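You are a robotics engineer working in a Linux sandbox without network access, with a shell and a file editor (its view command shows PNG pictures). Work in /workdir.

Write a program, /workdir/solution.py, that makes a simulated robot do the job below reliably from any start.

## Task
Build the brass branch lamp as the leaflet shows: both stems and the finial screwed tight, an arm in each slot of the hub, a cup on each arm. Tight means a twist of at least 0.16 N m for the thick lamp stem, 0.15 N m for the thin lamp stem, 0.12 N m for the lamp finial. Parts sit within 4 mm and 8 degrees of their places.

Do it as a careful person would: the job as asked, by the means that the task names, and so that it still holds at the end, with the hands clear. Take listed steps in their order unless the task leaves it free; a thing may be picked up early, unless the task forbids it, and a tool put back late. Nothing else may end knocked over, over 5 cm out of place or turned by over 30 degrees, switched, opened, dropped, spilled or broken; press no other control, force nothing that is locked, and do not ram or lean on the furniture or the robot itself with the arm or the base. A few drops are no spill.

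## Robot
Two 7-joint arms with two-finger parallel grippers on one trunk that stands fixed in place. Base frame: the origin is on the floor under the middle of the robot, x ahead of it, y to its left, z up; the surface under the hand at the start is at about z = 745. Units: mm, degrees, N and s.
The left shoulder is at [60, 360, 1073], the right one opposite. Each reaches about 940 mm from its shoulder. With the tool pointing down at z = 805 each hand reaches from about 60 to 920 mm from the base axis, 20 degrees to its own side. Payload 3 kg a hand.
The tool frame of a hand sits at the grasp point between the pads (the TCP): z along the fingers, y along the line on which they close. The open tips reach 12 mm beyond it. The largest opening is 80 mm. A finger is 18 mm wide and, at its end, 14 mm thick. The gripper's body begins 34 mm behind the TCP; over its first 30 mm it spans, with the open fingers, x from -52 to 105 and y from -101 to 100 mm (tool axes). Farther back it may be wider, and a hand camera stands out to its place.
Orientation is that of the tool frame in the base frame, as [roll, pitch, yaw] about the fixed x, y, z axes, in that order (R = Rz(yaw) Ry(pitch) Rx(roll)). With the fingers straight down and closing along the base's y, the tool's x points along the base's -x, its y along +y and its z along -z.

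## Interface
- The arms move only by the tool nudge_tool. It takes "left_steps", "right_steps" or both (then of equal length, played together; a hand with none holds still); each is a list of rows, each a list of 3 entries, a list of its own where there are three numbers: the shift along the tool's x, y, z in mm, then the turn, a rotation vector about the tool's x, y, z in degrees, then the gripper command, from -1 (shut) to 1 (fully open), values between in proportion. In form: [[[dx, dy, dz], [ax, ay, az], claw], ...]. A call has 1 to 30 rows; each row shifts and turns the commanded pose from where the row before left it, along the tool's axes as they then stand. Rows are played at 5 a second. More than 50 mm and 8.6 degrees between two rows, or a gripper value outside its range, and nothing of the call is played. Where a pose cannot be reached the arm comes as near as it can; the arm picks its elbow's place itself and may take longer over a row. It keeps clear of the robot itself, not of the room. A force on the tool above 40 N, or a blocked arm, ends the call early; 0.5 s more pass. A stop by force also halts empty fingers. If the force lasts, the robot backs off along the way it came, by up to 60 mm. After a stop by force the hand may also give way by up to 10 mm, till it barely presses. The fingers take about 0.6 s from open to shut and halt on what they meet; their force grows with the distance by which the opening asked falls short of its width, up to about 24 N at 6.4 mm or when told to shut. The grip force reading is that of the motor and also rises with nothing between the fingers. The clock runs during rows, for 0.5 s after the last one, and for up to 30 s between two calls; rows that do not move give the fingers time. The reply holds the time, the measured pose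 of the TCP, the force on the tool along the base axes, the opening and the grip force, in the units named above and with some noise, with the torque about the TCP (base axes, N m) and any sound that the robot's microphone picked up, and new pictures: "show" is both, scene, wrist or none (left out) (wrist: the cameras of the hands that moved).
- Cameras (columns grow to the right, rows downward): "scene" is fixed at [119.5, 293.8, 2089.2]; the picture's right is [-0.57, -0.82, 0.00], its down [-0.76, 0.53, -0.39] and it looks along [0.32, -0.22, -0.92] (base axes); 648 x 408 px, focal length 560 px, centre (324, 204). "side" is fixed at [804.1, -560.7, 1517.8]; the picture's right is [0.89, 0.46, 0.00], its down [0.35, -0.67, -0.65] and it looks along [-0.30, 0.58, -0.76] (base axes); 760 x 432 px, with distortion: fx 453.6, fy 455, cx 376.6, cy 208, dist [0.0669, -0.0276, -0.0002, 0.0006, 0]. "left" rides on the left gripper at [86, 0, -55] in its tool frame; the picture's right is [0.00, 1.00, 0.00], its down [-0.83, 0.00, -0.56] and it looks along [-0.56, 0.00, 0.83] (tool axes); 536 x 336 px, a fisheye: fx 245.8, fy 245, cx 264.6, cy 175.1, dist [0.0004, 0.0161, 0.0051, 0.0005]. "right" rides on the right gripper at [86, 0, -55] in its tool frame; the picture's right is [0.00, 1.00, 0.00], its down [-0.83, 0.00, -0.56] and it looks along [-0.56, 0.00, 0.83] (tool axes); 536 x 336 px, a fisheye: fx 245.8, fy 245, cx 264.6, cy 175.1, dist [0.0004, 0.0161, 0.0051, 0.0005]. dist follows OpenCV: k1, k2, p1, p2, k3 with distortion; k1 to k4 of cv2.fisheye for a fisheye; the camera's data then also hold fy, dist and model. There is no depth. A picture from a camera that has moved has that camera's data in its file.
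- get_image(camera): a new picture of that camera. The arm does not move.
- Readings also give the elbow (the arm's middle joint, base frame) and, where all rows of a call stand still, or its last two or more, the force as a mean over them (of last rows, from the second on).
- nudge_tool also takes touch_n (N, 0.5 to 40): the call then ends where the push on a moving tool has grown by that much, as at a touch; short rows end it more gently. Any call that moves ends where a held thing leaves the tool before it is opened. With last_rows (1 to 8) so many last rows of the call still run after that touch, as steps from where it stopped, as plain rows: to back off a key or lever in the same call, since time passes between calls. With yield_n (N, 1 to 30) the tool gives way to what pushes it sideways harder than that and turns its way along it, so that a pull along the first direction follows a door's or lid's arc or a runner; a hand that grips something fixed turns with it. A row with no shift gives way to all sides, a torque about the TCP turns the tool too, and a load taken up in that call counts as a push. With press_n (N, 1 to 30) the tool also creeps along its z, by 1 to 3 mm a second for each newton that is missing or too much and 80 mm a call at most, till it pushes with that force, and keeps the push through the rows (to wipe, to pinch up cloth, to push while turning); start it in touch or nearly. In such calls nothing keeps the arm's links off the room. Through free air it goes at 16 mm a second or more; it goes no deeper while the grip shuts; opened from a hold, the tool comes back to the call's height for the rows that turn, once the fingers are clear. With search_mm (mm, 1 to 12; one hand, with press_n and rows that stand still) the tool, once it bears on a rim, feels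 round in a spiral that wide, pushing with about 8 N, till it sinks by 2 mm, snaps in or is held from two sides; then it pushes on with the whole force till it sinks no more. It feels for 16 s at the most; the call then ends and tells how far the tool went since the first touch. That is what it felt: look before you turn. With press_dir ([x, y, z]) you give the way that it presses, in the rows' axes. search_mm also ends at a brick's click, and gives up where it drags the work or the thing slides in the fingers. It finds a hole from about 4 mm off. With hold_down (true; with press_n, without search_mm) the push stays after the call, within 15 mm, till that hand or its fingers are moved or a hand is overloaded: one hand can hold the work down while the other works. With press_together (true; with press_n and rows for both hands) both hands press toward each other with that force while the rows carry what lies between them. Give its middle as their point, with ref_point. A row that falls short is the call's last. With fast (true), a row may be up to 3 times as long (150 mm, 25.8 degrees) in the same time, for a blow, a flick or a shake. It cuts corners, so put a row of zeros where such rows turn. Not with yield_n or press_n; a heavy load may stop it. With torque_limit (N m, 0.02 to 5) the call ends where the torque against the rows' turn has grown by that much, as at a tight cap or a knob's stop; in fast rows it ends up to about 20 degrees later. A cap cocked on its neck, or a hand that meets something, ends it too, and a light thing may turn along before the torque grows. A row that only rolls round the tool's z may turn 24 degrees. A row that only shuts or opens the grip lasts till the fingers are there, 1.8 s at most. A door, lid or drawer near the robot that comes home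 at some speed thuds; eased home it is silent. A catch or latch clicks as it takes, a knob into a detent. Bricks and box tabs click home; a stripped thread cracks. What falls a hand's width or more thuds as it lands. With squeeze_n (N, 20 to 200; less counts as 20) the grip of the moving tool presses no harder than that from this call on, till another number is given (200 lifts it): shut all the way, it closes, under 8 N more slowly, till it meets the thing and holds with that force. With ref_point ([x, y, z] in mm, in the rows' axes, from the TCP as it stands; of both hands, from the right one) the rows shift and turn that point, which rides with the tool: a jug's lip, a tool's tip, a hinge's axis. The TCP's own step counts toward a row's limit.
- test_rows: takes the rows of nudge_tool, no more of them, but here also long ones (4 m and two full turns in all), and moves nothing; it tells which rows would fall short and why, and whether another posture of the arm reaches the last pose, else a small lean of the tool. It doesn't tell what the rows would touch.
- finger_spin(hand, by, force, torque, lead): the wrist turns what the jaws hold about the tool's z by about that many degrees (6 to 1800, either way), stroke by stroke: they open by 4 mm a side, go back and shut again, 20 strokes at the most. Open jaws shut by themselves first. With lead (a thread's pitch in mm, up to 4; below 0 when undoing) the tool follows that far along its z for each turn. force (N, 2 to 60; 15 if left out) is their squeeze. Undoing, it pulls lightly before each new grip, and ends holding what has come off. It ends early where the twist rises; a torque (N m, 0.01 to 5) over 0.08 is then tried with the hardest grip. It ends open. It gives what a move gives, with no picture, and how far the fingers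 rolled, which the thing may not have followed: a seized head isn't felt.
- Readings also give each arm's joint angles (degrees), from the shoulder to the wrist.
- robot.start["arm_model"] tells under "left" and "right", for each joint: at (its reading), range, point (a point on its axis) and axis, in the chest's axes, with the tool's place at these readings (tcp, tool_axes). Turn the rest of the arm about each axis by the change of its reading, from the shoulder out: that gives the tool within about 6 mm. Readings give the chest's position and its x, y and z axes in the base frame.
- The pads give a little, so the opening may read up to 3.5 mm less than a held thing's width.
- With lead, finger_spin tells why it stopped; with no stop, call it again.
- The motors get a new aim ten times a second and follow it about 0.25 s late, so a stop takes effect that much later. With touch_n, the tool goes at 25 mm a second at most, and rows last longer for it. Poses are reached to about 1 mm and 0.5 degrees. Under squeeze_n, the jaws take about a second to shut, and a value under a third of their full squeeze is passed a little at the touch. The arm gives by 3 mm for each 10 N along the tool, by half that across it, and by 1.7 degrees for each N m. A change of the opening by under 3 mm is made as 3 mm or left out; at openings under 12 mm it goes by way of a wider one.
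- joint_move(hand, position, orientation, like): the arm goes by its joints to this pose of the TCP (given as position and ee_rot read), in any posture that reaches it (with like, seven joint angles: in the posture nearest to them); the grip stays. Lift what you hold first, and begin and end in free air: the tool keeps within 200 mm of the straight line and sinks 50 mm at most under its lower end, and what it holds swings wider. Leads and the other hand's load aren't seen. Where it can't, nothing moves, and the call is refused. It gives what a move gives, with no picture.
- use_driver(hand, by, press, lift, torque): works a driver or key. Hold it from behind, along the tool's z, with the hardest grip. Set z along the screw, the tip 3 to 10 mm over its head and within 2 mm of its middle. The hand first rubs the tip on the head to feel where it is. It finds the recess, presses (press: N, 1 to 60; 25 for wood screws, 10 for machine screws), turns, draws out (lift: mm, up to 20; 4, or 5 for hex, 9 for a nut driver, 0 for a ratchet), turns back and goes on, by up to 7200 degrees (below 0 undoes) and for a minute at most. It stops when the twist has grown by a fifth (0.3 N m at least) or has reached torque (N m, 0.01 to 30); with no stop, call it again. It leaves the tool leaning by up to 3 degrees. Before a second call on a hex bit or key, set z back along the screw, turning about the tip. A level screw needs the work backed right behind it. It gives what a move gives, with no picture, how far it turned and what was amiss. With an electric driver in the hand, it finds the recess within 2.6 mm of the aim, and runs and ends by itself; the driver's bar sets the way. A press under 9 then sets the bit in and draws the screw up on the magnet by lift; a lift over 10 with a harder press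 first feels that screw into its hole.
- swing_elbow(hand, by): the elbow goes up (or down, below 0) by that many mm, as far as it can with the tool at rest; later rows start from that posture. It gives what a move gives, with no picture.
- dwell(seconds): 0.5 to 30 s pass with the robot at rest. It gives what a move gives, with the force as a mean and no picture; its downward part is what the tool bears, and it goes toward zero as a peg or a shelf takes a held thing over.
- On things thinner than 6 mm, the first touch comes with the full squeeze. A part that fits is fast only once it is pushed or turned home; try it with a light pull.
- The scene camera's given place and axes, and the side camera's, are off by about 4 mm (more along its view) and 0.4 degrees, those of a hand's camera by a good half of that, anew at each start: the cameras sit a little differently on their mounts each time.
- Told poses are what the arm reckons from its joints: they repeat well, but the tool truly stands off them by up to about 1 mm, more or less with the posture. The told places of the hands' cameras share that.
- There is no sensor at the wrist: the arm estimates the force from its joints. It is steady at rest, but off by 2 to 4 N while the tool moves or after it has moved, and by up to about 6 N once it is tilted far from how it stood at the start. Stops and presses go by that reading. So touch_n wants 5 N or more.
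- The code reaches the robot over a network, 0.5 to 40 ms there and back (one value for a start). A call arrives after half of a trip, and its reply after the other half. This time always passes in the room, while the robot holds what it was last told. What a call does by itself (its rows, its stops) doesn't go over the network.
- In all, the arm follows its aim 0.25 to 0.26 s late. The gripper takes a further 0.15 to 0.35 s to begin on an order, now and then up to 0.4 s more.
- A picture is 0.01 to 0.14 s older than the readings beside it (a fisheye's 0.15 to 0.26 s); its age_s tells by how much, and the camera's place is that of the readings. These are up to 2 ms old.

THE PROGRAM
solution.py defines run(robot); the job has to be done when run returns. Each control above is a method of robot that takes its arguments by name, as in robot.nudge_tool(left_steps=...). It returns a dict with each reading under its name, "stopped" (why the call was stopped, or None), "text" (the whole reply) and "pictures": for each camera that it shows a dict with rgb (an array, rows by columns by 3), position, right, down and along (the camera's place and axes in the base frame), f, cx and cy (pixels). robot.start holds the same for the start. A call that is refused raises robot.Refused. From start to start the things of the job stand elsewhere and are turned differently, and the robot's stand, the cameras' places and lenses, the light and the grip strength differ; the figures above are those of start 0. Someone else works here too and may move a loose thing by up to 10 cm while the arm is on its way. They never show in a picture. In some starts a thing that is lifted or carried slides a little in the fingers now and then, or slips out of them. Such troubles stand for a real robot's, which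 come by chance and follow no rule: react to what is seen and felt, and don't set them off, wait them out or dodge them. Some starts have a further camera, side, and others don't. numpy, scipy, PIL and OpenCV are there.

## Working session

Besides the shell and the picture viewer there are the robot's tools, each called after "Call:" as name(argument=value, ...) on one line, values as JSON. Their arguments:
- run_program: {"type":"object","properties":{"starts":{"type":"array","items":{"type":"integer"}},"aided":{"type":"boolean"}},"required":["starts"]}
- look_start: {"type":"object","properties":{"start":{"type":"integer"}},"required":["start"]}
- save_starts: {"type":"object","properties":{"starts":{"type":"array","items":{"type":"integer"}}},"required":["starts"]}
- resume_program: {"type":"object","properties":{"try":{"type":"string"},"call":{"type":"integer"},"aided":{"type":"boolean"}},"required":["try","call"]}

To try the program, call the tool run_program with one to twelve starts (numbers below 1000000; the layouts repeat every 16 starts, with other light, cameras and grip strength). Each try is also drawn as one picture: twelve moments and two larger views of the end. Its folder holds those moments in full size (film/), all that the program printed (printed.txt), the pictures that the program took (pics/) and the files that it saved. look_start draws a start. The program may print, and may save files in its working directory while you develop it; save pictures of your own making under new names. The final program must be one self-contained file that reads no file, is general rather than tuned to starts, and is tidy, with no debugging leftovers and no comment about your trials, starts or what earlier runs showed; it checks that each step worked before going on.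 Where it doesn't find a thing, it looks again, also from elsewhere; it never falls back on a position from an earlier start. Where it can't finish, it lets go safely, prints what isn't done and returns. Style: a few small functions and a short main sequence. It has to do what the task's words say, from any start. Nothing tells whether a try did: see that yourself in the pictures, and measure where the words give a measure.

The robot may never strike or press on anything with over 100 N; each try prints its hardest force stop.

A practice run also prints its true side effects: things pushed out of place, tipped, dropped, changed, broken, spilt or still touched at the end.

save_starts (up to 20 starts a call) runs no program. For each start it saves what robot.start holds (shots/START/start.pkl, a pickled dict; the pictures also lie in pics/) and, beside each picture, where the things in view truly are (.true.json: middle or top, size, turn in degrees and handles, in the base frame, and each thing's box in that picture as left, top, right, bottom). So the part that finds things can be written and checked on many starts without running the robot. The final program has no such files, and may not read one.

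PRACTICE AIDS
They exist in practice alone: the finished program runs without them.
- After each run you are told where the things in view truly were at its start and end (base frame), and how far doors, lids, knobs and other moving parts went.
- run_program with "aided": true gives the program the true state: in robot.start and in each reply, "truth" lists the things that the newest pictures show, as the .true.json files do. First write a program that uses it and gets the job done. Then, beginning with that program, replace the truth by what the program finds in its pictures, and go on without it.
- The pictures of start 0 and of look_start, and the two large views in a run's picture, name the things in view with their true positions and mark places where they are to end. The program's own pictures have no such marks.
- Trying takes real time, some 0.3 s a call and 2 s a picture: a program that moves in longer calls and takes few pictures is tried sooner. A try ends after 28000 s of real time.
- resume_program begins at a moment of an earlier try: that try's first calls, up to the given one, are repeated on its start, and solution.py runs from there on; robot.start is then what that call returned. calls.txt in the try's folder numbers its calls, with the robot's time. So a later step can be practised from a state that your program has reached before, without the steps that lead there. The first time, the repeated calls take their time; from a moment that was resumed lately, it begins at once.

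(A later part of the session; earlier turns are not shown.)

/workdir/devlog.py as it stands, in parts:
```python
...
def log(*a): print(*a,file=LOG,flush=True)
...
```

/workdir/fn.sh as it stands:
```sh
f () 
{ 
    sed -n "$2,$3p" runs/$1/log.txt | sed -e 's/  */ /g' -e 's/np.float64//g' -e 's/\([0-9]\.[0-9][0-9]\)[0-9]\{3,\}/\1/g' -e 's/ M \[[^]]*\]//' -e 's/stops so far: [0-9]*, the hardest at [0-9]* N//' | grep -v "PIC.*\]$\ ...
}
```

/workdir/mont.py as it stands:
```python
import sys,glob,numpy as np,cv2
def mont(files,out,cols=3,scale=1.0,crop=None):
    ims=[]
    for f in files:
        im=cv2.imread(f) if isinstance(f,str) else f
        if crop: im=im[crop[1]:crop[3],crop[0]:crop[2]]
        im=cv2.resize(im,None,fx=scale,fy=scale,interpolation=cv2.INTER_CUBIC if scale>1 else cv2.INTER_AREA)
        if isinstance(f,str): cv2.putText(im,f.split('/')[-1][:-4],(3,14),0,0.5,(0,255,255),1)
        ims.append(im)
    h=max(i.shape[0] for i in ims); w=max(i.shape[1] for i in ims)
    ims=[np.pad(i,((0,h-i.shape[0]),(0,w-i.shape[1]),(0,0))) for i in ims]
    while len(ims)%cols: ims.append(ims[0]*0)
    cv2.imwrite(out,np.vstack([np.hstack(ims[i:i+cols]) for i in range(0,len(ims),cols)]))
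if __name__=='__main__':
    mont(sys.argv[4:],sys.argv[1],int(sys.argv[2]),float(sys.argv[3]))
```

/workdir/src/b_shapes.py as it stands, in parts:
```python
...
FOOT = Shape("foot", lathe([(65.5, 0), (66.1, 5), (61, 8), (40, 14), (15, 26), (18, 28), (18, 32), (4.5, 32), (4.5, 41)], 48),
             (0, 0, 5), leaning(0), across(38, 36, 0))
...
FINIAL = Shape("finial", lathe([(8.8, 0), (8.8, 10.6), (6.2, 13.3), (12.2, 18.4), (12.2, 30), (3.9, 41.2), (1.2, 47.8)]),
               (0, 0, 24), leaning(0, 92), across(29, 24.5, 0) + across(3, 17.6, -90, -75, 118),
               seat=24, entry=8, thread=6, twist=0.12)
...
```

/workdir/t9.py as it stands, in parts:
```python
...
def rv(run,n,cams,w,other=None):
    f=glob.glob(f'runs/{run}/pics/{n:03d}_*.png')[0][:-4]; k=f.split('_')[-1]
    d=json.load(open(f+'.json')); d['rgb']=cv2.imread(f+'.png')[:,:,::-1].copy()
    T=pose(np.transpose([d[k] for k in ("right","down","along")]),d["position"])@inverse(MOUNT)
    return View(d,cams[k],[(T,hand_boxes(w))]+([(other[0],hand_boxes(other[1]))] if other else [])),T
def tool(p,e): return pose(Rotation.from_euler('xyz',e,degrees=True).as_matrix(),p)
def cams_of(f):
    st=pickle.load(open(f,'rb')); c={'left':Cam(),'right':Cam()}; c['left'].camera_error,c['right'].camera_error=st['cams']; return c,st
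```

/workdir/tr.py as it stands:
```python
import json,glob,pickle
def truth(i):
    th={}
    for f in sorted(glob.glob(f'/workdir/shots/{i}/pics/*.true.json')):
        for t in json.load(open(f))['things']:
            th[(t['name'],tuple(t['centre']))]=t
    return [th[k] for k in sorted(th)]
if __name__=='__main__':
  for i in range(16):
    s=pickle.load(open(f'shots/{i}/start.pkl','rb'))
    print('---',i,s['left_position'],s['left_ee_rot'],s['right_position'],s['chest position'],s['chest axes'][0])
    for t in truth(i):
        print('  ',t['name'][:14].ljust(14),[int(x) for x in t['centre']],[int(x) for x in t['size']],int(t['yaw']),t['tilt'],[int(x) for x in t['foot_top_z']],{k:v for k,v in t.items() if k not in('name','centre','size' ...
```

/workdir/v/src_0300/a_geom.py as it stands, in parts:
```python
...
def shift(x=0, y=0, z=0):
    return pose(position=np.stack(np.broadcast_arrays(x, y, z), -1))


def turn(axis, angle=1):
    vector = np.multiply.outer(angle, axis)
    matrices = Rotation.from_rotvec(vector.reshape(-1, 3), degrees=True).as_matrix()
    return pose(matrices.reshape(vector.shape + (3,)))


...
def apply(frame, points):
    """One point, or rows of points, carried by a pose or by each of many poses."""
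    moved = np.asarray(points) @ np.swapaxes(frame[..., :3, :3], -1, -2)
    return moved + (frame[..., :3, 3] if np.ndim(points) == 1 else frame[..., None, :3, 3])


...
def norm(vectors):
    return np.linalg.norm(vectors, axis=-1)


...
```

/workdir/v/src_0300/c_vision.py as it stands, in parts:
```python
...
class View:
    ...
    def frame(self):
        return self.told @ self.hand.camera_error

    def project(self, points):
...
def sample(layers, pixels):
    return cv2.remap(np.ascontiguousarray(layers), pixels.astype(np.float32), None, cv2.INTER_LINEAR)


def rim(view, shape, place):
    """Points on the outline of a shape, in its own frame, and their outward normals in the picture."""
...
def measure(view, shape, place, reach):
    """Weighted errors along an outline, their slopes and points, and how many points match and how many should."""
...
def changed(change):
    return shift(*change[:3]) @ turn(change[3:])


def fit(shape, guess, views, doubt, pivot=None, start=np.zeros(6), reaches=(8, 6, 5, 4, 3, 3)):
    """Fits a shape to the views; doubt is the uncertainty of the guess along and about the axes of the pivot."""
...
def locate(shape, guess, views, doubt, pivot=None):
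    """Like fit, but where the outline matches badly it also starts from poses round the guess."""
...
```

```bash
cd /workdir && . ./fn.sh; f 028_start2 955 975; echo; f 028_start2 1085 1210 | grep -v "peek\|^ #.*w 79"
```

```text
 #453 l t1061.5 [643.3 223.8 926.5] [-179.6, 26.4, 91.5] F [-0.3 0.4 -1.3] w 18.1 0.1 q [ 9 19 -2 118 38 46 -108] 
CHECKPOINT call 453 lamp 9
fetch arm [611.2 81.8 870.2] yaw -125.4 tilt 0.0 direct [array([21.7, 21.8, 22.2, 23.4, inf]), array([2.7, 2.2, 1.9, 2. , 1.9])]
pick arm left hold 46 cost 48.7 [523. 380. 754.9] yaw -123.2 tilt 91.7
 #454 r t1063.7 [ 485.9 -421. 1070.7] [179.8, 0.2, 121.0] F [-0.7 -0.4 0.4] w 79.9 0.1 q [ -7 -20 -1 140 0 60 51] 
 #455 l t1064.5 [643.6 223.6 976.6] [-179.5, 26.3, 91.6] F [ 0.8 1.4 -0.5] w 18.1 0.2 q [ 9 14 -2 116 35 51 -104] 
 #456 l t1066.0 [530.9 403.4 826.7] [178.0, 0.1, 69.1] F [ 0.1 -0.1 0.8] w 18.1 0.1 q [ 26 17 -28 143 24 22 -134] 
 see support 0.89 moved ((0.63), (0.35))
 arm [522.4 380.1 754.9] yaw -122.8 tilt 91.6 | middle-truth [-0.7 -0.6 -0. ] true yaw -123.0 tilt 90
 #458 l t1067.8 [529.8 403.5 790.7] [178.5, -0.3, 68.9] F [-0.5 1.3 0.4] w 33.0 0.0 q [ 22 23 -22 141 30 18 -138] 
 #459 l t1069.2 [529.6 403.4 784.7] [178.5, -0.2, 68.9] F [-0.4 -0.1 0.9] w 33.0 0.2 q [ 21 24 -21 141 31 17 -139] stopped in row 4 (left hand): the force on the tool changed by as much 
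 #460 l t1070.1 [529.9 403.3 784.6] [178.4, -0.2, 68.9] F [-0.9 -0.2 2.4] w 33.0 0.7 q [ 21 24 -21 141 30 17 -139] stopped in row 2 (left hand): the force on the tool changed by as much 
 short 19.9 low True
 #461 l t1071.2 [528.1 403.9 844.7] [178.5, -0.3, 68.8] F [-0.7 0.6 -0.5] w 33.0 0.0 q [ 27 14 -30 144 18 24 -130] 
TROUBLE the arm was not gripped
 #462 l t1072.2 [528.4 404.1 844.5] [178.5, -0.2, 68.9] F [-0.8 0.7 -0.3] w 33.0 0.0 q [ 27 14 -30 144 18 24 -130] 
 #463 r t1073.1 [ 487. -420.6 1070.8] [180.0, 0.0, 121.0] F [-0.9 -0.4 -0.7] w 79.9 0.1 q [ -7 -20 -1 140 0 60 51] 
 peek left rating 0.3 cost 2.0 eye [ 526.9 236. 1100.9] tilt 19

 #515 r t1156.5 [ 557.1 -143.6 1048.1] [-1.9, 78.1, 118.4] F [0.7 0.9 1.3] w 23.1 0.1 q [ -2 32 2 106 74 118 -139] 
 hold arm support 0.79 158 change [-0.2 0. -0.2] [-0.1 -0.8 0.4]
 arm [ 558.1 -69.2 1081.8] yaw 29.6 tilt 0.9 | middle-truth [-0.4 -0. 0.8] true yaw 30.0 tilt 1
seat arm left [612. 82.1 870.2] yaw -125.4 tilt 0.0
 #518 r t1160.3 [ 487.2 -420.3 1070. ] [-179.8, 0.0, -49.1] F [ 0.1 -0.8 -0.9] w 23.1 0.1 q [ -8 -20 -1 140 0 60 -139] 
 #519 l t1166.0 [644.9 24.6 937.6] [-179.8, 18.9, -125.0] F [-1.2 -0.7 1. ] w 4.1 42.3 q [ 59 33 -30 98 -4 52 91] 
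 lamp left support 0.80 158 moved [-0.3 1.1 0. ] to [645.3 130.5]
 hold arm support 0.73 68 change [-0.6 0.1 0.5] [ 0.4 0.9 -0.4]
 arm [652.6 35.4 936.9] yaw -125.4 tilt 0.2 | middle-truth [-0.5 -0.2 0.8] true yaw -125.0 tilt 1
 hold arm support 0.73 68 change [-0.6 0.1 0.5] [ 0.4 0.9 -0.4]
 arm [652.6 35.4 936.9] yaw -125.4 tilt 0.2 | middle-truth [-0.5 -0.2 0.8] true yaw -125.0 tilt 1
 #522 l t1171.3 [603.7 70.4 897. ] [-179.9, 17.1, -125.2] F [ 0.5 -0.5 1.6] w 4.1 42.5 q [ 60 28 -30 114 -5 41 92] 
 hold arm support 0.72 57 change [-0.1 0.2 2.5] [ 1.1 4.7 -1. ]
 arm [611.4 81.2 895.8] yaw -125.6 tilt 2.0 | middle-truth [-0.7 -0.5 0.7] true yaw -125.0 tilt 3
 #524 l t1172.7 [605. 73.4 894.2] [-179.9, 17.1, -125.1] F [-0.5 -1.2 0.9] w 4.1 42.3 q [ 60 28 -30 114 -5 41 91] 
 #525 l t1174.0 [603.9 72.1 886.6] [-179.9, 17.1, -125.2] F [-2.5 -3.8 3.1] w 4.1 42.0 q [ 59 29 -30 114 -5 40 91] 
 #526 l t1176.5 [603.9 72.2 886.2] [-179.9, 17.1, -125.2] F [-2.3 -3.9 3.7] w 4.1 42.3 q [ 59 29 -30 114 -5 40 91] 
 #527 l t1177.2 [603.9 72.2 886.2] [-179.9, 17.1, -125.2] F [-2. -3.9 3.4] w 4.1 42.3 q [ 59 29 -30 114 -5 40 91] 
 short 1.3, then at 13.5
 hold arm support 0.67 47 change [-0.3 0.4 -0. ] [ 1.2 0.2 -1.8]
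 arm [611.6 83. 885. ] yaw -125.6 tilt 2.0 | middle-truth [-0.5 -0.7 0.9] true yaw -125.0 tilt 3
 tip off [ 1. 0.1 13.5] entry 19.3
 #529 l t1180.1 [604.4 71.4 875.8] [-179.6, 17.8, -124.8] F [-3.2 -5.2 8.1] w 4.1 42.0 q [ 60 30 -30 114 -5 39 93] 
 #530 l t1180.8 [604.1 71.8 875.8] [-179.8, 16.4, -124.9] F [-0.3 -5.2 2.5] w 4.1 42.2 q [ 58 30 -29 114 -4 39 91] 
 #531 l t1181.8 [604. 71.8 875.7] [-179.7, 16.2, -124.9] F [ 0.2 -4. 2.4] w 4.1 41.8 q [ 58 30 -29 114 -4 38 91] 
 pressed to 2.3
 #532 l t1182.7 [605.4 72.7 875.5] [-179.6, 15.6, -124.8] F [ 0.6 -0.8 0.9] w 18.1 0.0 q [ 58 30 -28 114 -3 38 90] 
 seated? arm support 0.57 18 [ 0.6 1. -3.7] [-0.1 1.6 1.1]
 arm [612.1 82.1 866.5] yaw -124.3 tilt 1.6 | middle-truth [ 0.1 -0.5 -3.5] true yaw -125.0 tilt 1
 #534 l t1184.8 [605.1 72.6 875.4] [-179.7, 15.5, -124.8] F [-0.3 0.2 0.7] w 3.6 42.2 q [ 58 30 -28 114 -3 39 90] 
 width 3.6 nominal 4.2
 #535 l t1185.5 [605.4 73. 876.8] [-179.7, 14.2, -124.8] F [-1.8 -3.6 -2.8] w 3.6 42.4 q [ 57 29 -28 114 -2 39 89] 
 #536 l t1186.2 [605.4 73.3 877. ] [-179.7, 14.1, -124.8] F [-1.4 -3.3 -5. ] w 3.6 42.0 q [ 56 29 -28 114 -2 39 89] 
 #537 l t1186.9 [605.8 74.3 877.9] [-179.7, 13.7, -124.8] F [-2.5 -2.7 -2.6] w 3.6 41.8 q [ 56 29 -27 114 -1 39 88] 
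 #538 l t1187.6 [605.7 74.4 877.9] [-179.7, 13.7, -124.8] F [-2.9 -2.3 -2.7] w 3.6 41.5 q [ 56 29 -27 114 -1 39 88] 
 #539 l t1188.4 [606.1 75.1 878.9] [-179.7, 13.2, -124.7] F [-2.2 -1.9 -3.6] w 3.6 42.1 q [ 56 29 -27 114 -1 39 88] 
 #540 l t1189.1 [606. 75.1 878.8] [-179.7, 13.2, -124.7] F [-2.6 -1.6 -3.3] w 3.6 42.4 q [ 56 29 -27 114 -1 39 88] 
 pressed to -1.2
 #541 l t1190.9 [604. 73. 876.8] [-179.7, 13.8, -124.7] F [-3.3 -5.3 -3.4] w 17.6 0.1 q [ 56 29 -27 114 -2 39 89] 
 seated? arm support 0.48 10 [ 0.9 0.4 -9.1] [-0. 2.3 0.5]
 arm [611.5 82.2 861.1] yaw -124.9 tilt 2.3 | middle-truth [ 0.4 -1.4 -8.9] true yaw -126.0 tilt 1
 #543 l t1192.5 [603.7 72.8 877. ] [-179.7, 13.4, -124.7] F [-4.1 -6.5 1.5] w 3.6 42.0 q [ 56 29 -27 114 -1 39 88] 
 width 3.6 nominal 4.2
 #544 l t1193.3 [604.5 73.9 879. ] [-179.7, 12.3, -124.7] F [-2.7 -2.9 -1.9] w 3.6 41.9 q [ 55 28 -26 114 0 39 87] 
 #545 l t1194.6 [604.7 73.8 878.9] [-179.6, 12.4, -124.4] F [-5.5 -2.6 -4.7] w 3.6 41.5 q [ 55 28 -26 114 0 39 87] stopped in row 3 (left hand): the force on the tool changed by as much 
 #546 l t1195.3 [606.3 76.2 881.9] [-179.5, 10.9, -124.6] F [-0.2 1.4 -4.4] w 3.6 42.0 q [ 54 28 -26 114 1 39 86] 
 #547 l t1196.2 [606.9 77.2 883.1] [-179.5, 10.4, -124.6] F [ 0.3 2.8 -6.3] w 3.6 42.0 q [ 53 28 -25 114 2 39 85] 
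 #548 l t1197.0 [608.6 79.5 886.2] [-179.4, 9.0, -124.9] F [-1.1 3.2 -1.8] w 3.6 42.2 q [ 52 27 -24 114 3 40 83] 
 #549 l t1197.7 [609. 80.1 886.7] [-179.4, 8.7, -124.8] F [ 0.9 1.2 -2.4] w 3.6 41.6 q [ 52 27 -24 114 3 40 83] 
 pressed to -1.9
 #550 l t1198.6 [605. 75.1 886.4] [-179.4, 6.6, -124.9] F [-5.9 -6.3 -3. ] w 17.6 0.0 q [ 51 27 -23 114 6 40 81] 
 seated? arm support 0.41 4 [-0.2 0.2 1.6] [-0.2 -0.3 0.1]
 arm [612. 83.2 871.8] yaw -125.4 tilt 0.4 | middle-truth [-2.1 -7.5 -2.3] true yaw -126.0 tilt 1
 #552 l t1200.5 [604.5 74.4 948.3] [-179.5, 6.1, -124.8] F [-0.3 0.9 0. ] w 17.6 0.0 q [ 52 21 -24 113 3 48 82] 
TROUBLE the arm does not sit right
 #553 l t1201.4 [604.5 74.4 947.8] [-179.5, 6.1, -124.8] F [-0.2 1. -0.1] w 17.6 0.2 q [ 52 21 -24 112 3 48 82] 
 #555 l t1203.5 [ 604.8 74.3 1057.4] [-179.5, 6.1, -124.9] F [-0.5 -0.5 0.3] w 17.6 0.0 q [ 52 13 -25 106 -1 61 84] 
 #556 l t1205.9 [ 590.8 236.3 1021.1] [-180.0, -19.1, 179.8] F [ 0.2 -1.6 -0.5] w 17.6 0.1 q [ 12 13 0 106 4 79 10] 
 #558 l t1207.9 [712.5 236.1 977.1] [-179.8, -2.1, 179.9] F [ 0.1 -1.2 0.5] w 17.6 0.1 q [11 26 -1 96 1 60 10] 
 #559 l t1208.9 [712.8 236.2 927.5] [-179.8, -2.0, 179.9] F [-0.4 -0.6 1. ] w 17.6 0.1 q [11 30 0 98 1 54 10] 
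 #561 l t1210.9 [711.9 436.8 926.7] [-179.8, -2.0, 180.0] F [ 0.1 -0.8 -0.5] w 17.6 0.0 q [ -6 29 0 100 0 54 -7] 
 #563 l t1212.7 [621.2 436.5 905.3] [179.9, -18.7, -179.9] F [-0.8 -2.1 -0.2] w 17.6 0.0 q [ -6 25 -1 107 -2 67 -6] 
 #565 l t1215.3 [ 487.3 420.1 1070.4] [179.8, -0.1, -177.8] F [ 0.8 -1.1 0.4] w 17.6 0.1 q [ -6 -20 -2 140 -1 60 -5] 
board [668. 126.]
 survey foot [646.2 136.4 753. ] yaw 0.0 tilt 0.0 | middle-truth [-0.8 -0.6 0.5] true yaw -95.0 tilt 0
 survey thick stem [646.2 136.4 785. ] yaw 0.0 tilt 0.0 | middle-truth [-0.8 -0.6 -0.1] true yaw -78.0 tilt 0
 survey hub [646.2 136.4 845. ] yaw 18.6 tilt 0.0 | middle-truth [ 0.2 0.4 -0.2] true yaw 106.0 tilt 0
 survey thin stem [646.2 136.4 867. ] yaw -11.4 tilt 0.0 | middle-truth [-0.8 -0.6 0.1] true yaw -76.0 tilt 0
 survey dish [646.2 136.4 929. ] yaw 168.6 tilt 0.0 | middle-truth [-0.8 -0.6 -0. ] true yaw 109.0 tilt 0
 survey finial [646.2 136.4 953. ] yaw -11.4 tilt 0.0 | middle-truth [-0.8 -0.6 -0.1] true yaw -139.0 tilt 0
 survey arm [701.2 154.9 870.2] yaw 18.6 tilt 0.0 | middle-truth [-1.3 4.4 0.1] true yaw 13.0 tilt 1
 survey arm [680.8 89.8 870.2] yaw -53.4 tilt 0.0 | middle-truth [2.8 2.2 0.1] true yaw -57.0 tilt 1
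 survey arm [645.7 194.4 870.2] yaw 90.6 tilt 0.0 | middle-truth [-1.3 -0.2 0.1] true yaw 90.0 tilt 0
 survey cup [ 514. -148.3 753.1] yaw 12.6 tilt 0.0 | middle-truth [-0. -0.2 0.4] true yaw -5.0 tilt 0
 survey cup [ 665.7 -224.8 753.1] yaw 5.6 tilt 0.1 | middle-truth [-0.3 0.2 0.4] true yaw -86.0 tilt 0
 survey cup [ 739.3 -238.6 752.9] yaw -5.8 tilt 0.0 | middle-truth [ 0.3 -0.6 0.2] true yaw 48.0 tilt 0
 survey cup [ 746.7 -144.3 752.9] yaw -7.4 tilt 0.1 | middle-truth [ 0.7 -0.3 0.2] true yaw 47.0 tilt 0
 survey cup [760.9 -1. 752.8] yaw 29.0 tilt 0.0 | middle-truth [-0.1 -0. 0.1] true yaw 45.0 tilt 0
 survey arm [716.1 325.7 775.7] yaw -90.0 tilt 2.0 | middle-truth [ 0.1 0.4 -0.3] true yaw -90.0 tilt 2
 survey arm [716.1 325.7 775.6] yaw -90.2 tilt 1.6 | middle-truth [ 0.1 0.3 -0.4] true yaw -90.0 tilt 2
fetch arm [612.6 89.1 870.2] yaw -125.4 tilt 0.0 direct [array([21.7, 21.7, 22.2, 23.4, inf]), array([2.6, 2.2, 1.8, 2. , 1.9])]
TROUBLE no arm can be taken
Traceback (most recent call last):
 File "solution.py", line 1642, in build
```

```bash
cd /workdir && cat t9.py; cat dev.py | head -60; ls runs/028_start2/pics | head -5; grep -n "PIC" runs/028_start2/log.txt | sed -n 15,26p
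```

```text
from dev import *
import re
def rv(run,n,cams,w,other=None):
    f=glob.glob(f'runs/{run}/pics/{n:03d}_*.png')[0][:-4]; k=f.split('_')[-1]
    d=json.load(open(f+'.json')); d['rgb']=cv2.imread(f+'.png')[:,:,::-1].copy()
    T=pose(np.transpose([d[k] for k in ("right","down","along")]),d["position"])@inverse(MOUNT)
    return View(d,cams[k],[(T,hand_boxes(w))]+([(other[0],hand_boxes(other[1]))] if other else [])),T
def tool(p,e): return pose(Rotation.from_euler('xyz',e,degrees=True).as_matrix(),p)
def cams_of(f):
    st=pickle.load(open(f,'rb')); c={'left':Cam(),'right':Cam()}; c['left'].camera_error,c['right'].camera_error=st['cams']; return c,st
import glob,json,pickle,sys,os
def source(last='z'):
    return ''.join(open(f).read() for f in sorted(glob.glob('/workdir/src/*.py')) if os.path.basename(f)[0]<=last)
exec(compile(source(os.environ.get('LAST','z')),'<src>','exec'))
LOGNAME=os.environ.get('LOGNAME_','/dev/stdout'); exec(open('/workdir/devlog.py').read())
from tr import truth
from mont import mont
np.set_printoptions(precision=2,suppress=True,linewidth=170)
class Cam:
    def __init__(s,e=None): s.camera_error=np.eye(4) if e is None else changed(np.array(e))
def loadview(f,cam,w=80):
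    d=json.load(open(f+'.json')); d['rgb']=cv2.imread(f+'.png')[:,:,::-1].copy()
    T=pose(np.transpose([d[k] for k in ("right","down","along")]),d["position"])@inverse(MOUNT)
    v=View(d,cam,[(T,hand_boxes(w))]); v.name=f
    return v
def draw(v,items,s=3,roi=None,reach=3):
    im=cv2.resize((255*(np.clip(v.layers[...,2::-1],0,255)/255)**.7*(0.6+0.4*v.open[...,None])).astype('uint8'),None,fx=s,fy=s,interpolation=cv2.INTER_CUBIC)
    for sh,T in items:
        if not measure(v,sh,T,reach)[0].size: continue
        px,n,e,w=measure.last
        for p,nn,ee,ww in zip(px,n,e,w):
            cv2.circle(im,tuple(np.rint((p+.5)*s-.5).astype(int)),1 if s>2 else 0,(255,255,0) if ww>0 and abs(ee)<1.3 else (0,0,255),-1)
    if roi is not None:
        c=np.rint(v.project(np.array(roi[0],float))*s).astype(int); h=roi[1]
        im=np.pad(im,((1000,1000),(1000,1000),(0,0)))[c[1]+1000-h:c[1]+1000+h,c[0]+1000-h:c[0]+1000+h]
    return im
def dataset(s):
    cams={'left':Cam(),'right':Cam()}
    vs={n:[loadview(f[:-4],cams[n]) for f in sorted(glob.glob(f'runs/010_start{s}/pics/0*_{n}.png'))[1:9]] for n in cams}
    b=[float(x) for x in open(f'runs/010_start{s}/printed.txt').readline().split()[-2:]]
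    return cams,vs,np.array(b)
def tmatch(s,k,c):
    k=k.split()[0]
    ts=[t for t in truth(s%16) if k in t['name'].replace('lamp ','').split()]
    if not ts: return None
    return min(ts,key=lambda t:norm(np.array(t['centre'])-c))
000_left.json
000_left.png
000_right.json
000_right.png
000_scene.json
97:    #41 r PIC 15 [ 1.3 -0.7  0.9] [-2. -0. -0.]
98:    #42 l PIC 16 [-0.5  0.3  0.3] [-2.  0. -0.]
107:    #48 r PIC 17 [ 1.2 -0.4  0.8] [-3. -0. -0.]
108:    #49 l PIC 18 [-0.5 -0.2  1.2] [-2.  1. -0.]
116:    #52 l PIC 19 [0.6 1.7 0.2] [-1. -0.  0.]
124:    #55 r PIC 20 [1.4 0.  0.6] [-3. -0. -1.]
129:    #57 r PIC 21 [1.4 0.1 0.4] [-3. -0. -1.]
133:    #58 r PIC 22 [1.4 0.1 0.4] [-3. -0. -1.]
135:    #59 l PIC 23 [-0.3  0.4  0.3] [-2. -0. -0.]
141:    #62 r PIC 24 [1.5 0.2 0.5] [-2. -0. -1.]
159:    #73 l PIC 25 [-0.5  1.   0. ] [ 2. -1.  0.]
163:    #75 l PIC 26 [-0.6  0.2  0.4] [-3.  0.  0.]
```

```bash
cd /workdir && ls runs/028_start2/pics | sed -n 44,60p; grep -n "#242 r PIC\|#245 l PIC" runs/028_start2/log.txt; python3 - <<'E'
from dev import *
ims=[cv2.imread(glob.glob(f'runs/028_start2/pics/{n:03d}_*.png')[0]) for n in (20,21,22,24)]
cv2.imwrite('v/a.png',np.vstack([np.hstack(ims[:2]),np.hstack(ims[2:])]))
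E
```

```text
062_left.png
066_left.json
066_left.png
070_right.json
070_right.png
072_right.json
072_right.png
073_right.json
073_right.png
074_left.json
074_left.png
078_right.json
078_right.png
092_left.json
092_left.png
094_left.json
094_left.png
521:    #242 r PIC 73 [ 1.5 -0.1  1.2] [-2. -0.  0.]
529:    #245 l PIC 74 [-0.8  0.1  0.1] [-2.  1.  1.]Traceback (most recent call last):
  File "<stdin>", line 2, in <module>
IndexError: list index out of range
```

View /workdir/v/a.png

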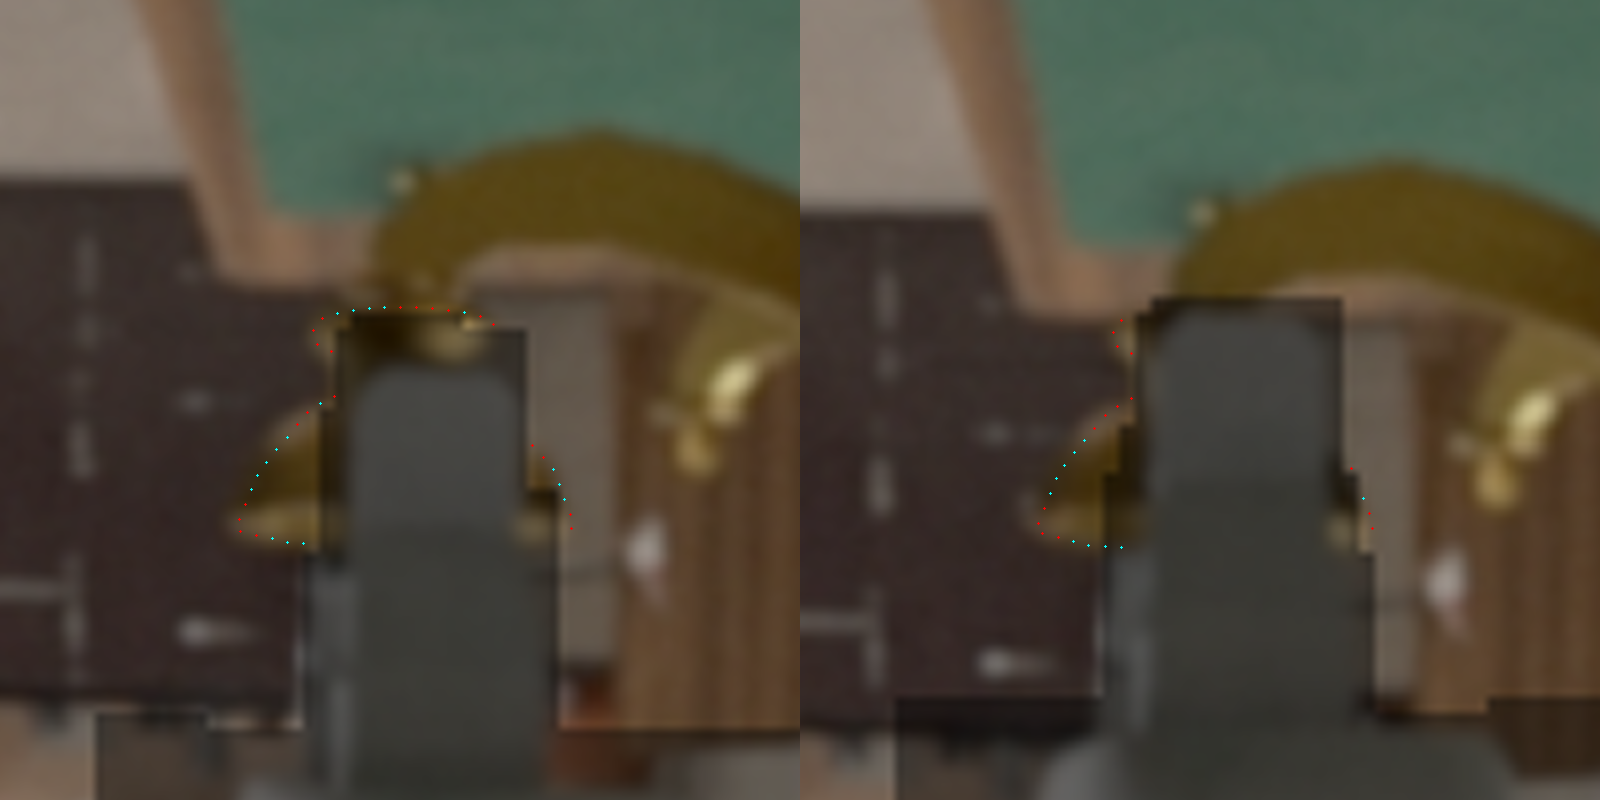

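```bash
cd /workdir && ls runs/028_start2/pics/*.png | xargs -n1 basename | tr '\n' ' '; cat x_wrap.py; ls runs/028_start2 | head -30
```

```text
000_left.png 000_right.png 000_scene.png 000_side.png 006_left.png 008_left.png 010_left.png 013_left.png 015_left.png 018_left.png 022_right.png 024_right.png 027_right.png 029_right.png 032_right.png 035_right.png 038_right.png 044_right.png 052_right.png 053_left.png 061_right.png 062_left.png 066_left.png 070_right.png 072_right.png 073_right.png 074_left.png 078_right.png 092_left.png 094_left.png 096_left.png 098_left.png 102_right.png 104_right.png 107_right.png 109_right.png 113_left.png 119_left.png 121_left.png 123_right.png 126_right.png 129_right.png 152_left.png 158_left.png 161_left.png 163_right.png 165_right.png 168_right.png 174_right.png 175_left.png 179_right.png 185_right.png 190_right.png 191_left.png 198_right.png 199_left.png 202_left.png 205_right.png 207_right.png 211_right.png 229_left.png 234_left.png 236_left.png 239_right.png 241_right.png 242_right.png 243_left.png 246_right.png 249_right.png 250_left.png 255_left.png 261_left.png 267_left.png 268_right.png 274_left.png 275_right.png 278_right.png 282_left.png 293_left.png 296_left.png 298_left.png 300_left.png 304_right.png 307_right.png 309_right.png 311_right.png 315_left.png 320_left.png 323_left.png 327_right.png 329_right.png 330_right.png 331_left.png 334_right.png 354_left.png 357_right.png 360_left.png 365_left.png 368_left.png 370_right.png 372_right.png 376_right.png 386_right.png 387_left.png 392_right.png 397_right.png 404_right.png 405_left.png 412_right.png 413_left.png 417_left.png 418_right.png 424_left.png 425_right.png 430_right.png 433_left.png 435_left.png 438_left.png 444_left.png 445_right.png 449_left.png 454_left.png 461_left.png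 462_right.png 468_left.png 469_right.png 474_right.png 475_left.png 481_right.png 482_left.png 486_left.png 489_right.png 491_right.png 494_right.png 497_right.png 498_left.png 503_left.png 511_left.png 514_left.png 517_left.png 519_left.png 522_right.png 525_right.png 527_right.png 529_right.png 532_left.png 537_left.png 544_left.png 545_right.png 551_left.png 552_right.png 557_right.png 558_left.png 564_right.png 565_left.png 568_left.png 571_left.png 576_left.png 581_left.png 590_left.png 600_left.png 606_left.png 609_left.png 611_left.png 613_left.png 616_right.png 619_right.png 621_right.png 623_right.png _run=run
class Spy:
    def __init__(s,r): s.r=r; s.start=r.start; s.Refused=r.Refused
    def __getattr__(s,k):
        f=getattr(s.r,k)
        def g(**a):
            r=f(**a)
            if r.get('truth'):
                LASTTRUTH[0]=r['truth']
            return r
        return g
def run(robot):
    try: _run(Spy(robot))
    except BaseException as e:
        import traceback; log(traceback.format_exc()); print('ENDED',repr(e)[:200])
calls.txt
film
film.png
log.txt
pics
printed.txt
solution.py
state122.pkl
state147.pkl
state192.pkl
state216.pkl
state309.pkl
state345.pkl
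state401.pkl
state453.pkl
```

```bash
cd /workdir && cat >> t9.py <<'E'
def picfile(run,n):
    return [f for f in sorted(glob.glob(f'runs/{run}/pics/*.png'),key=lambda f:int(os.path.basename(f).split('_')[0])) if not os.path.basename(f).startswith('000')][n-1]
def pv(run,n,cams,w,other=None):
    return rv(run,int(os.path.basename(picfile(run,n)).split('_')[0]),cams,w,other)
E
python3 - <<'E'
from t9 import *
ims=[cv2.imread(picfile('028_start2',n)) for n in (20,21,22,24,73,74)]
cv2.imwrite('v/a.png',np.vstack([np.hstack(ims[:3]),np.hstack(ims[3:])]))
E
```

```text
(no output)
```

View /workdir/v/a.png

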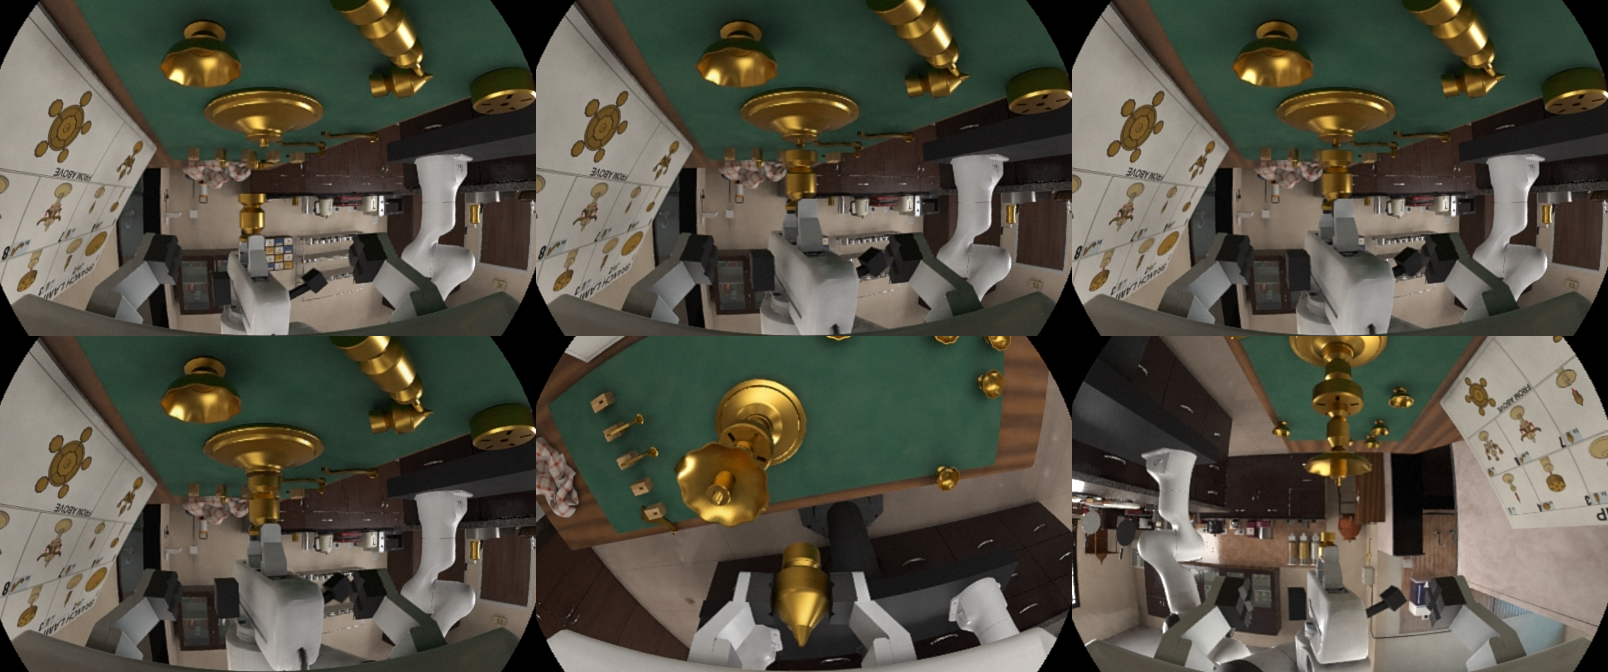

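```bash
cd /workdir && python3 - <<'E'
from t9 import *
cams,st=cams_of('runs/028_start2/state216.pkl')
v,T=pv('028_start2',73,cams,23.9)
H=tool([634.1,70.6,1039.4],[-179.6,0.5,-12.2])
P=shift(634,70.2,1009.9)@turn(Z,167.8)
r=fit(FINIAL,P,[v],[1,0.6,2.5,2,4,1.5],H); print(r.support,r.merit,(r.pose-P)[:3,3])
for reach in (8,6,5,4,3):
    m=measure(v,FINIAL,P,reach); print(len(m[0]),m[3:])
r=locate(FINIAL,P,[v],[1,0.6,2.5,2,4,1.5],H); print(r.support,r.merit,(r.pose-P)[:3,3])
rng=np.random.default_rng(1); z=0
for i in range(300):
    Q=P@changed(rng.normal(0,0.5,6))
    n=len(rim(v,FINIAL,Q)[0]); z+=n<10
print('empty',z)
v,T=pv('028_start2',24,cams,79.9)
z=0
for i in range(300):
    Q=shift(690.5,128.8,753)@changed(rng.normal(0,0.5,6))
    n=len(rim(v,FOOT,Q)[0]); z+=n<10
print('empty',z)
E
```

```text
0.0 0 [0. 0. 0.]
0 (0, 0)
0 (0, 0)
0 (0, 0)
0 (0, 0)
0 (0, 0)
0.0 0 [0. 0. 0.]
empty 300
empty 0
```

```bash
cd /workdir && python3 - <<'E'
from t9 import *
cams,st=cams_of('runs/028_start2/state216.pkl')
v,T=pv('028_start2',73,cams,23.9)
print(T[:3,3],v.depth.min(),v.open.mean(),np.isnan(v.depth).sum())
P=shift(634,70.2,1009.9)@turn(Z,167.8)
px=v.project(apply(P,FINIAL.corners)); print(px.min(0),px.max(0))
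print(sample(v.depth,np.rint(px[::20])[None]), norm(P[:3,3]-v.frame[:3,3]))
cv2.imwrite('v/a.png',np.hstack([v.layers[...,2::-1],np.dstack([np.clip(v.depth,0,255)]*3)]).astype('uint8'))
E
```

```text
[ 633.08   69.35 1038.64] 0.0 0.3930847992181947 0
[235.63 205.07] [294.28 307.84]
[[0.81 0.83 0.82 0.81 0.8  0.75 0.69 0.71 0.68 0.68 0.65]] 123.41886509391121
```

```bash
cd /workdir && . ./fn.sh; f 028_start7 56 90 | grep -v "peek\|^ #.*w 79"; python3 - <<'E'
from t9 import *
import re
n=[int(m) for m in re.findall(r'PIC (\d+)',''.join(open('runs/028_start7/log.txt').readlines()[:89]))][-1]
ims=[cv2.imread(picfile('028_start7',k)) for k in (n-1,n)]
cv2.imwrite('v/a.png',cv2.resize(np.hstack(ims),None,fx=1.5,fy=1.5))
E
```

```text
board [668. 76.]
 survey foot [691.3 78.7 753. ] yaw 0.0 tilt 0.0 | middle-truth [ 0.3 -0.3 0.5] true yaw -90.0 tilt 0
 survey dish [577.4 436.1 752.8] yaw -4.4 tilt 0.1 | middle-truth [-0.6 0.1 -0.2] true yaw 50.0 tilt 0
 survey hub [707.5 -79.7 753.3] yaw 27.1 tilt 0.2 | middle-truth [ 0.4 -0.6 0.2] true yaw 45.0 tilt 0
 survey thick stem [ 591.9 -235.4 770.8] yaw -179.1 tilt 90.2 | middle-truth [-0.2 -0.8 0.7] true yaw 91.0 tilt 90
 survey cup [ 534.8 -194.2 753.1] yaw 1.8 tilt 0.1 | middle-truth [-0.2 -0.2 0.4] true yaw 92.0 tilt 0
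 survey cup [ 563.4 -288. 753.2] yaw 38.0 tilt 0.1 | middle-truth [-0.6 0. 0.5] true yaw 163.0 tilt 0
 survey cup [ 688.7 -289.9 752.9] yaw 13.9 tilt 0.1 | middle-truth [-0.3 -0.9 0.2] true yaw -6.0 tilt 0
 survey cup [ 729.3 -165.9 752.9] yaw 30.2 tilt 0.0 | middle-truth [0.3 0.1 0.2] true yaw -25.0 tilt 0
 survey cup [ 640.6 -191.7 752.9] yaw 7.4 tilt 0.1 | middle-truth [-0.4 -0.7 0.2] true yaw -90.0 tilt 0
 survey thin stem [637. -78.2 765.6] yaw -45.1 tilt 90.2 | middle-truth [ 0.6 -1.1 0.4] true yaw 45.0 tilt 90
 survey arm [606.3 275.4 776.1] yaw -89.8 tilt 1.7 | middle-truth [0.2 0. 0.1] true yaw -90.0 tilt 2
 survey arm [527.7 174.9 758.4] yaw -98.9 tilt 90.0 | middle-truth [-0. -0.4 0.3] true yaw -99.0 tilt 90
 survey arm [514.9 225.5 756. ] yaw 35.4 tilt 84.7 | middle-truth [-0.4 -0.4 0.8] true yaw 36.0 tilt 85
 survey arm [814.5 265.4 758.2] yaw 116.8 tilt 90.0 | middle-truth [ 1.2 -0.1 0.1] true yaw 117.0 tilt 90
 survey arm [797.8 429.9 758.1] yaw -140.5 tilt 89.9 | middle-truth [ 1.1 -0.1 0. ] true yaw -140.0 tilt 87
 survey finial [ 598.2 -123.2 766.4] yaw -116.4 tilt 92.0 | middle-truth [-0.2 -0.7 0.5] true yaw 141.0 tilt 92
fetch thick stem [691.3 78.7 785. ] yaw 0.0 tilt 0.0 direct [array([0.5]), array([0.5])]
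 strained
pick thick stem right hold 3 cost 33.9 [ 591.9 -235.4 770.8] yaw -179.1 tilt 90.2
 #29 r t56.7 [ 619. -230.9 829.9] [175.1, -2.0, 23.7] F [1.5 0.1 1.6] w 80.0 0.0 q [ 13 26 1 124 -10 28 -182] 
 see support 0.94 moved ((0.40), (0.21))
 thick stem [ 592. -235. 770.6] yaw 3.2 tilt 89.9 | middle-truth [-0.1 -0.4 0.7] true yaw 91.0 tilt 90
 strained
 #31 r t58.7 [ 621.1 -233.4 796.5] [175.1, -2.5, 24.2] F [ 2.9 0.5 -0.1] w 46.0 0.1 q [ 14 30 -1 123 -9 24 -182] 
 #32 r t61.0 [ 622.6 -234.9 771. ] [175.1, -2.5, 24.2] F [ 1.1 1.2 -0.1] w 46.0 0.1 q [ 14 34 -1 122 -10 21 -182] 
 short 0.6 low False
 #33 r t62.2 [ 622.8 -235.2 771.2] [175.1, -2.5, 24.1] F [1.1 1.6 0.1] w 37.0 22.1 q [ 14 34 -1 122 -10 21 -182] 
 width 37.0 nominal 32.2
 #34 r t62.9 [ 622.8 -235.2 771.2] [175.1, -2.5, 24.1] F [0.9 1.5 0.1] w 51.0 0.0 q [ 14 34 -1 122 -10 21 -182] 
 #35 r t64.0 [ 618. -230.9 830.9] [175.1, -2.5, 24.1] F [ 0.9 -0.7 1.6] w 51.0 0.1 q [ 13 25 0 125 -10 27 -182] 
TROUBLE the thick stem was not gripped
 #36 l t65.0 [ 487. 419.5 1070.4] [180.0, 0.1, 99.9] F [ 1.6 -0.3 -0.6] w 80.0 0.0 q [ -8 -20 0 140 0 60 -88] 
```

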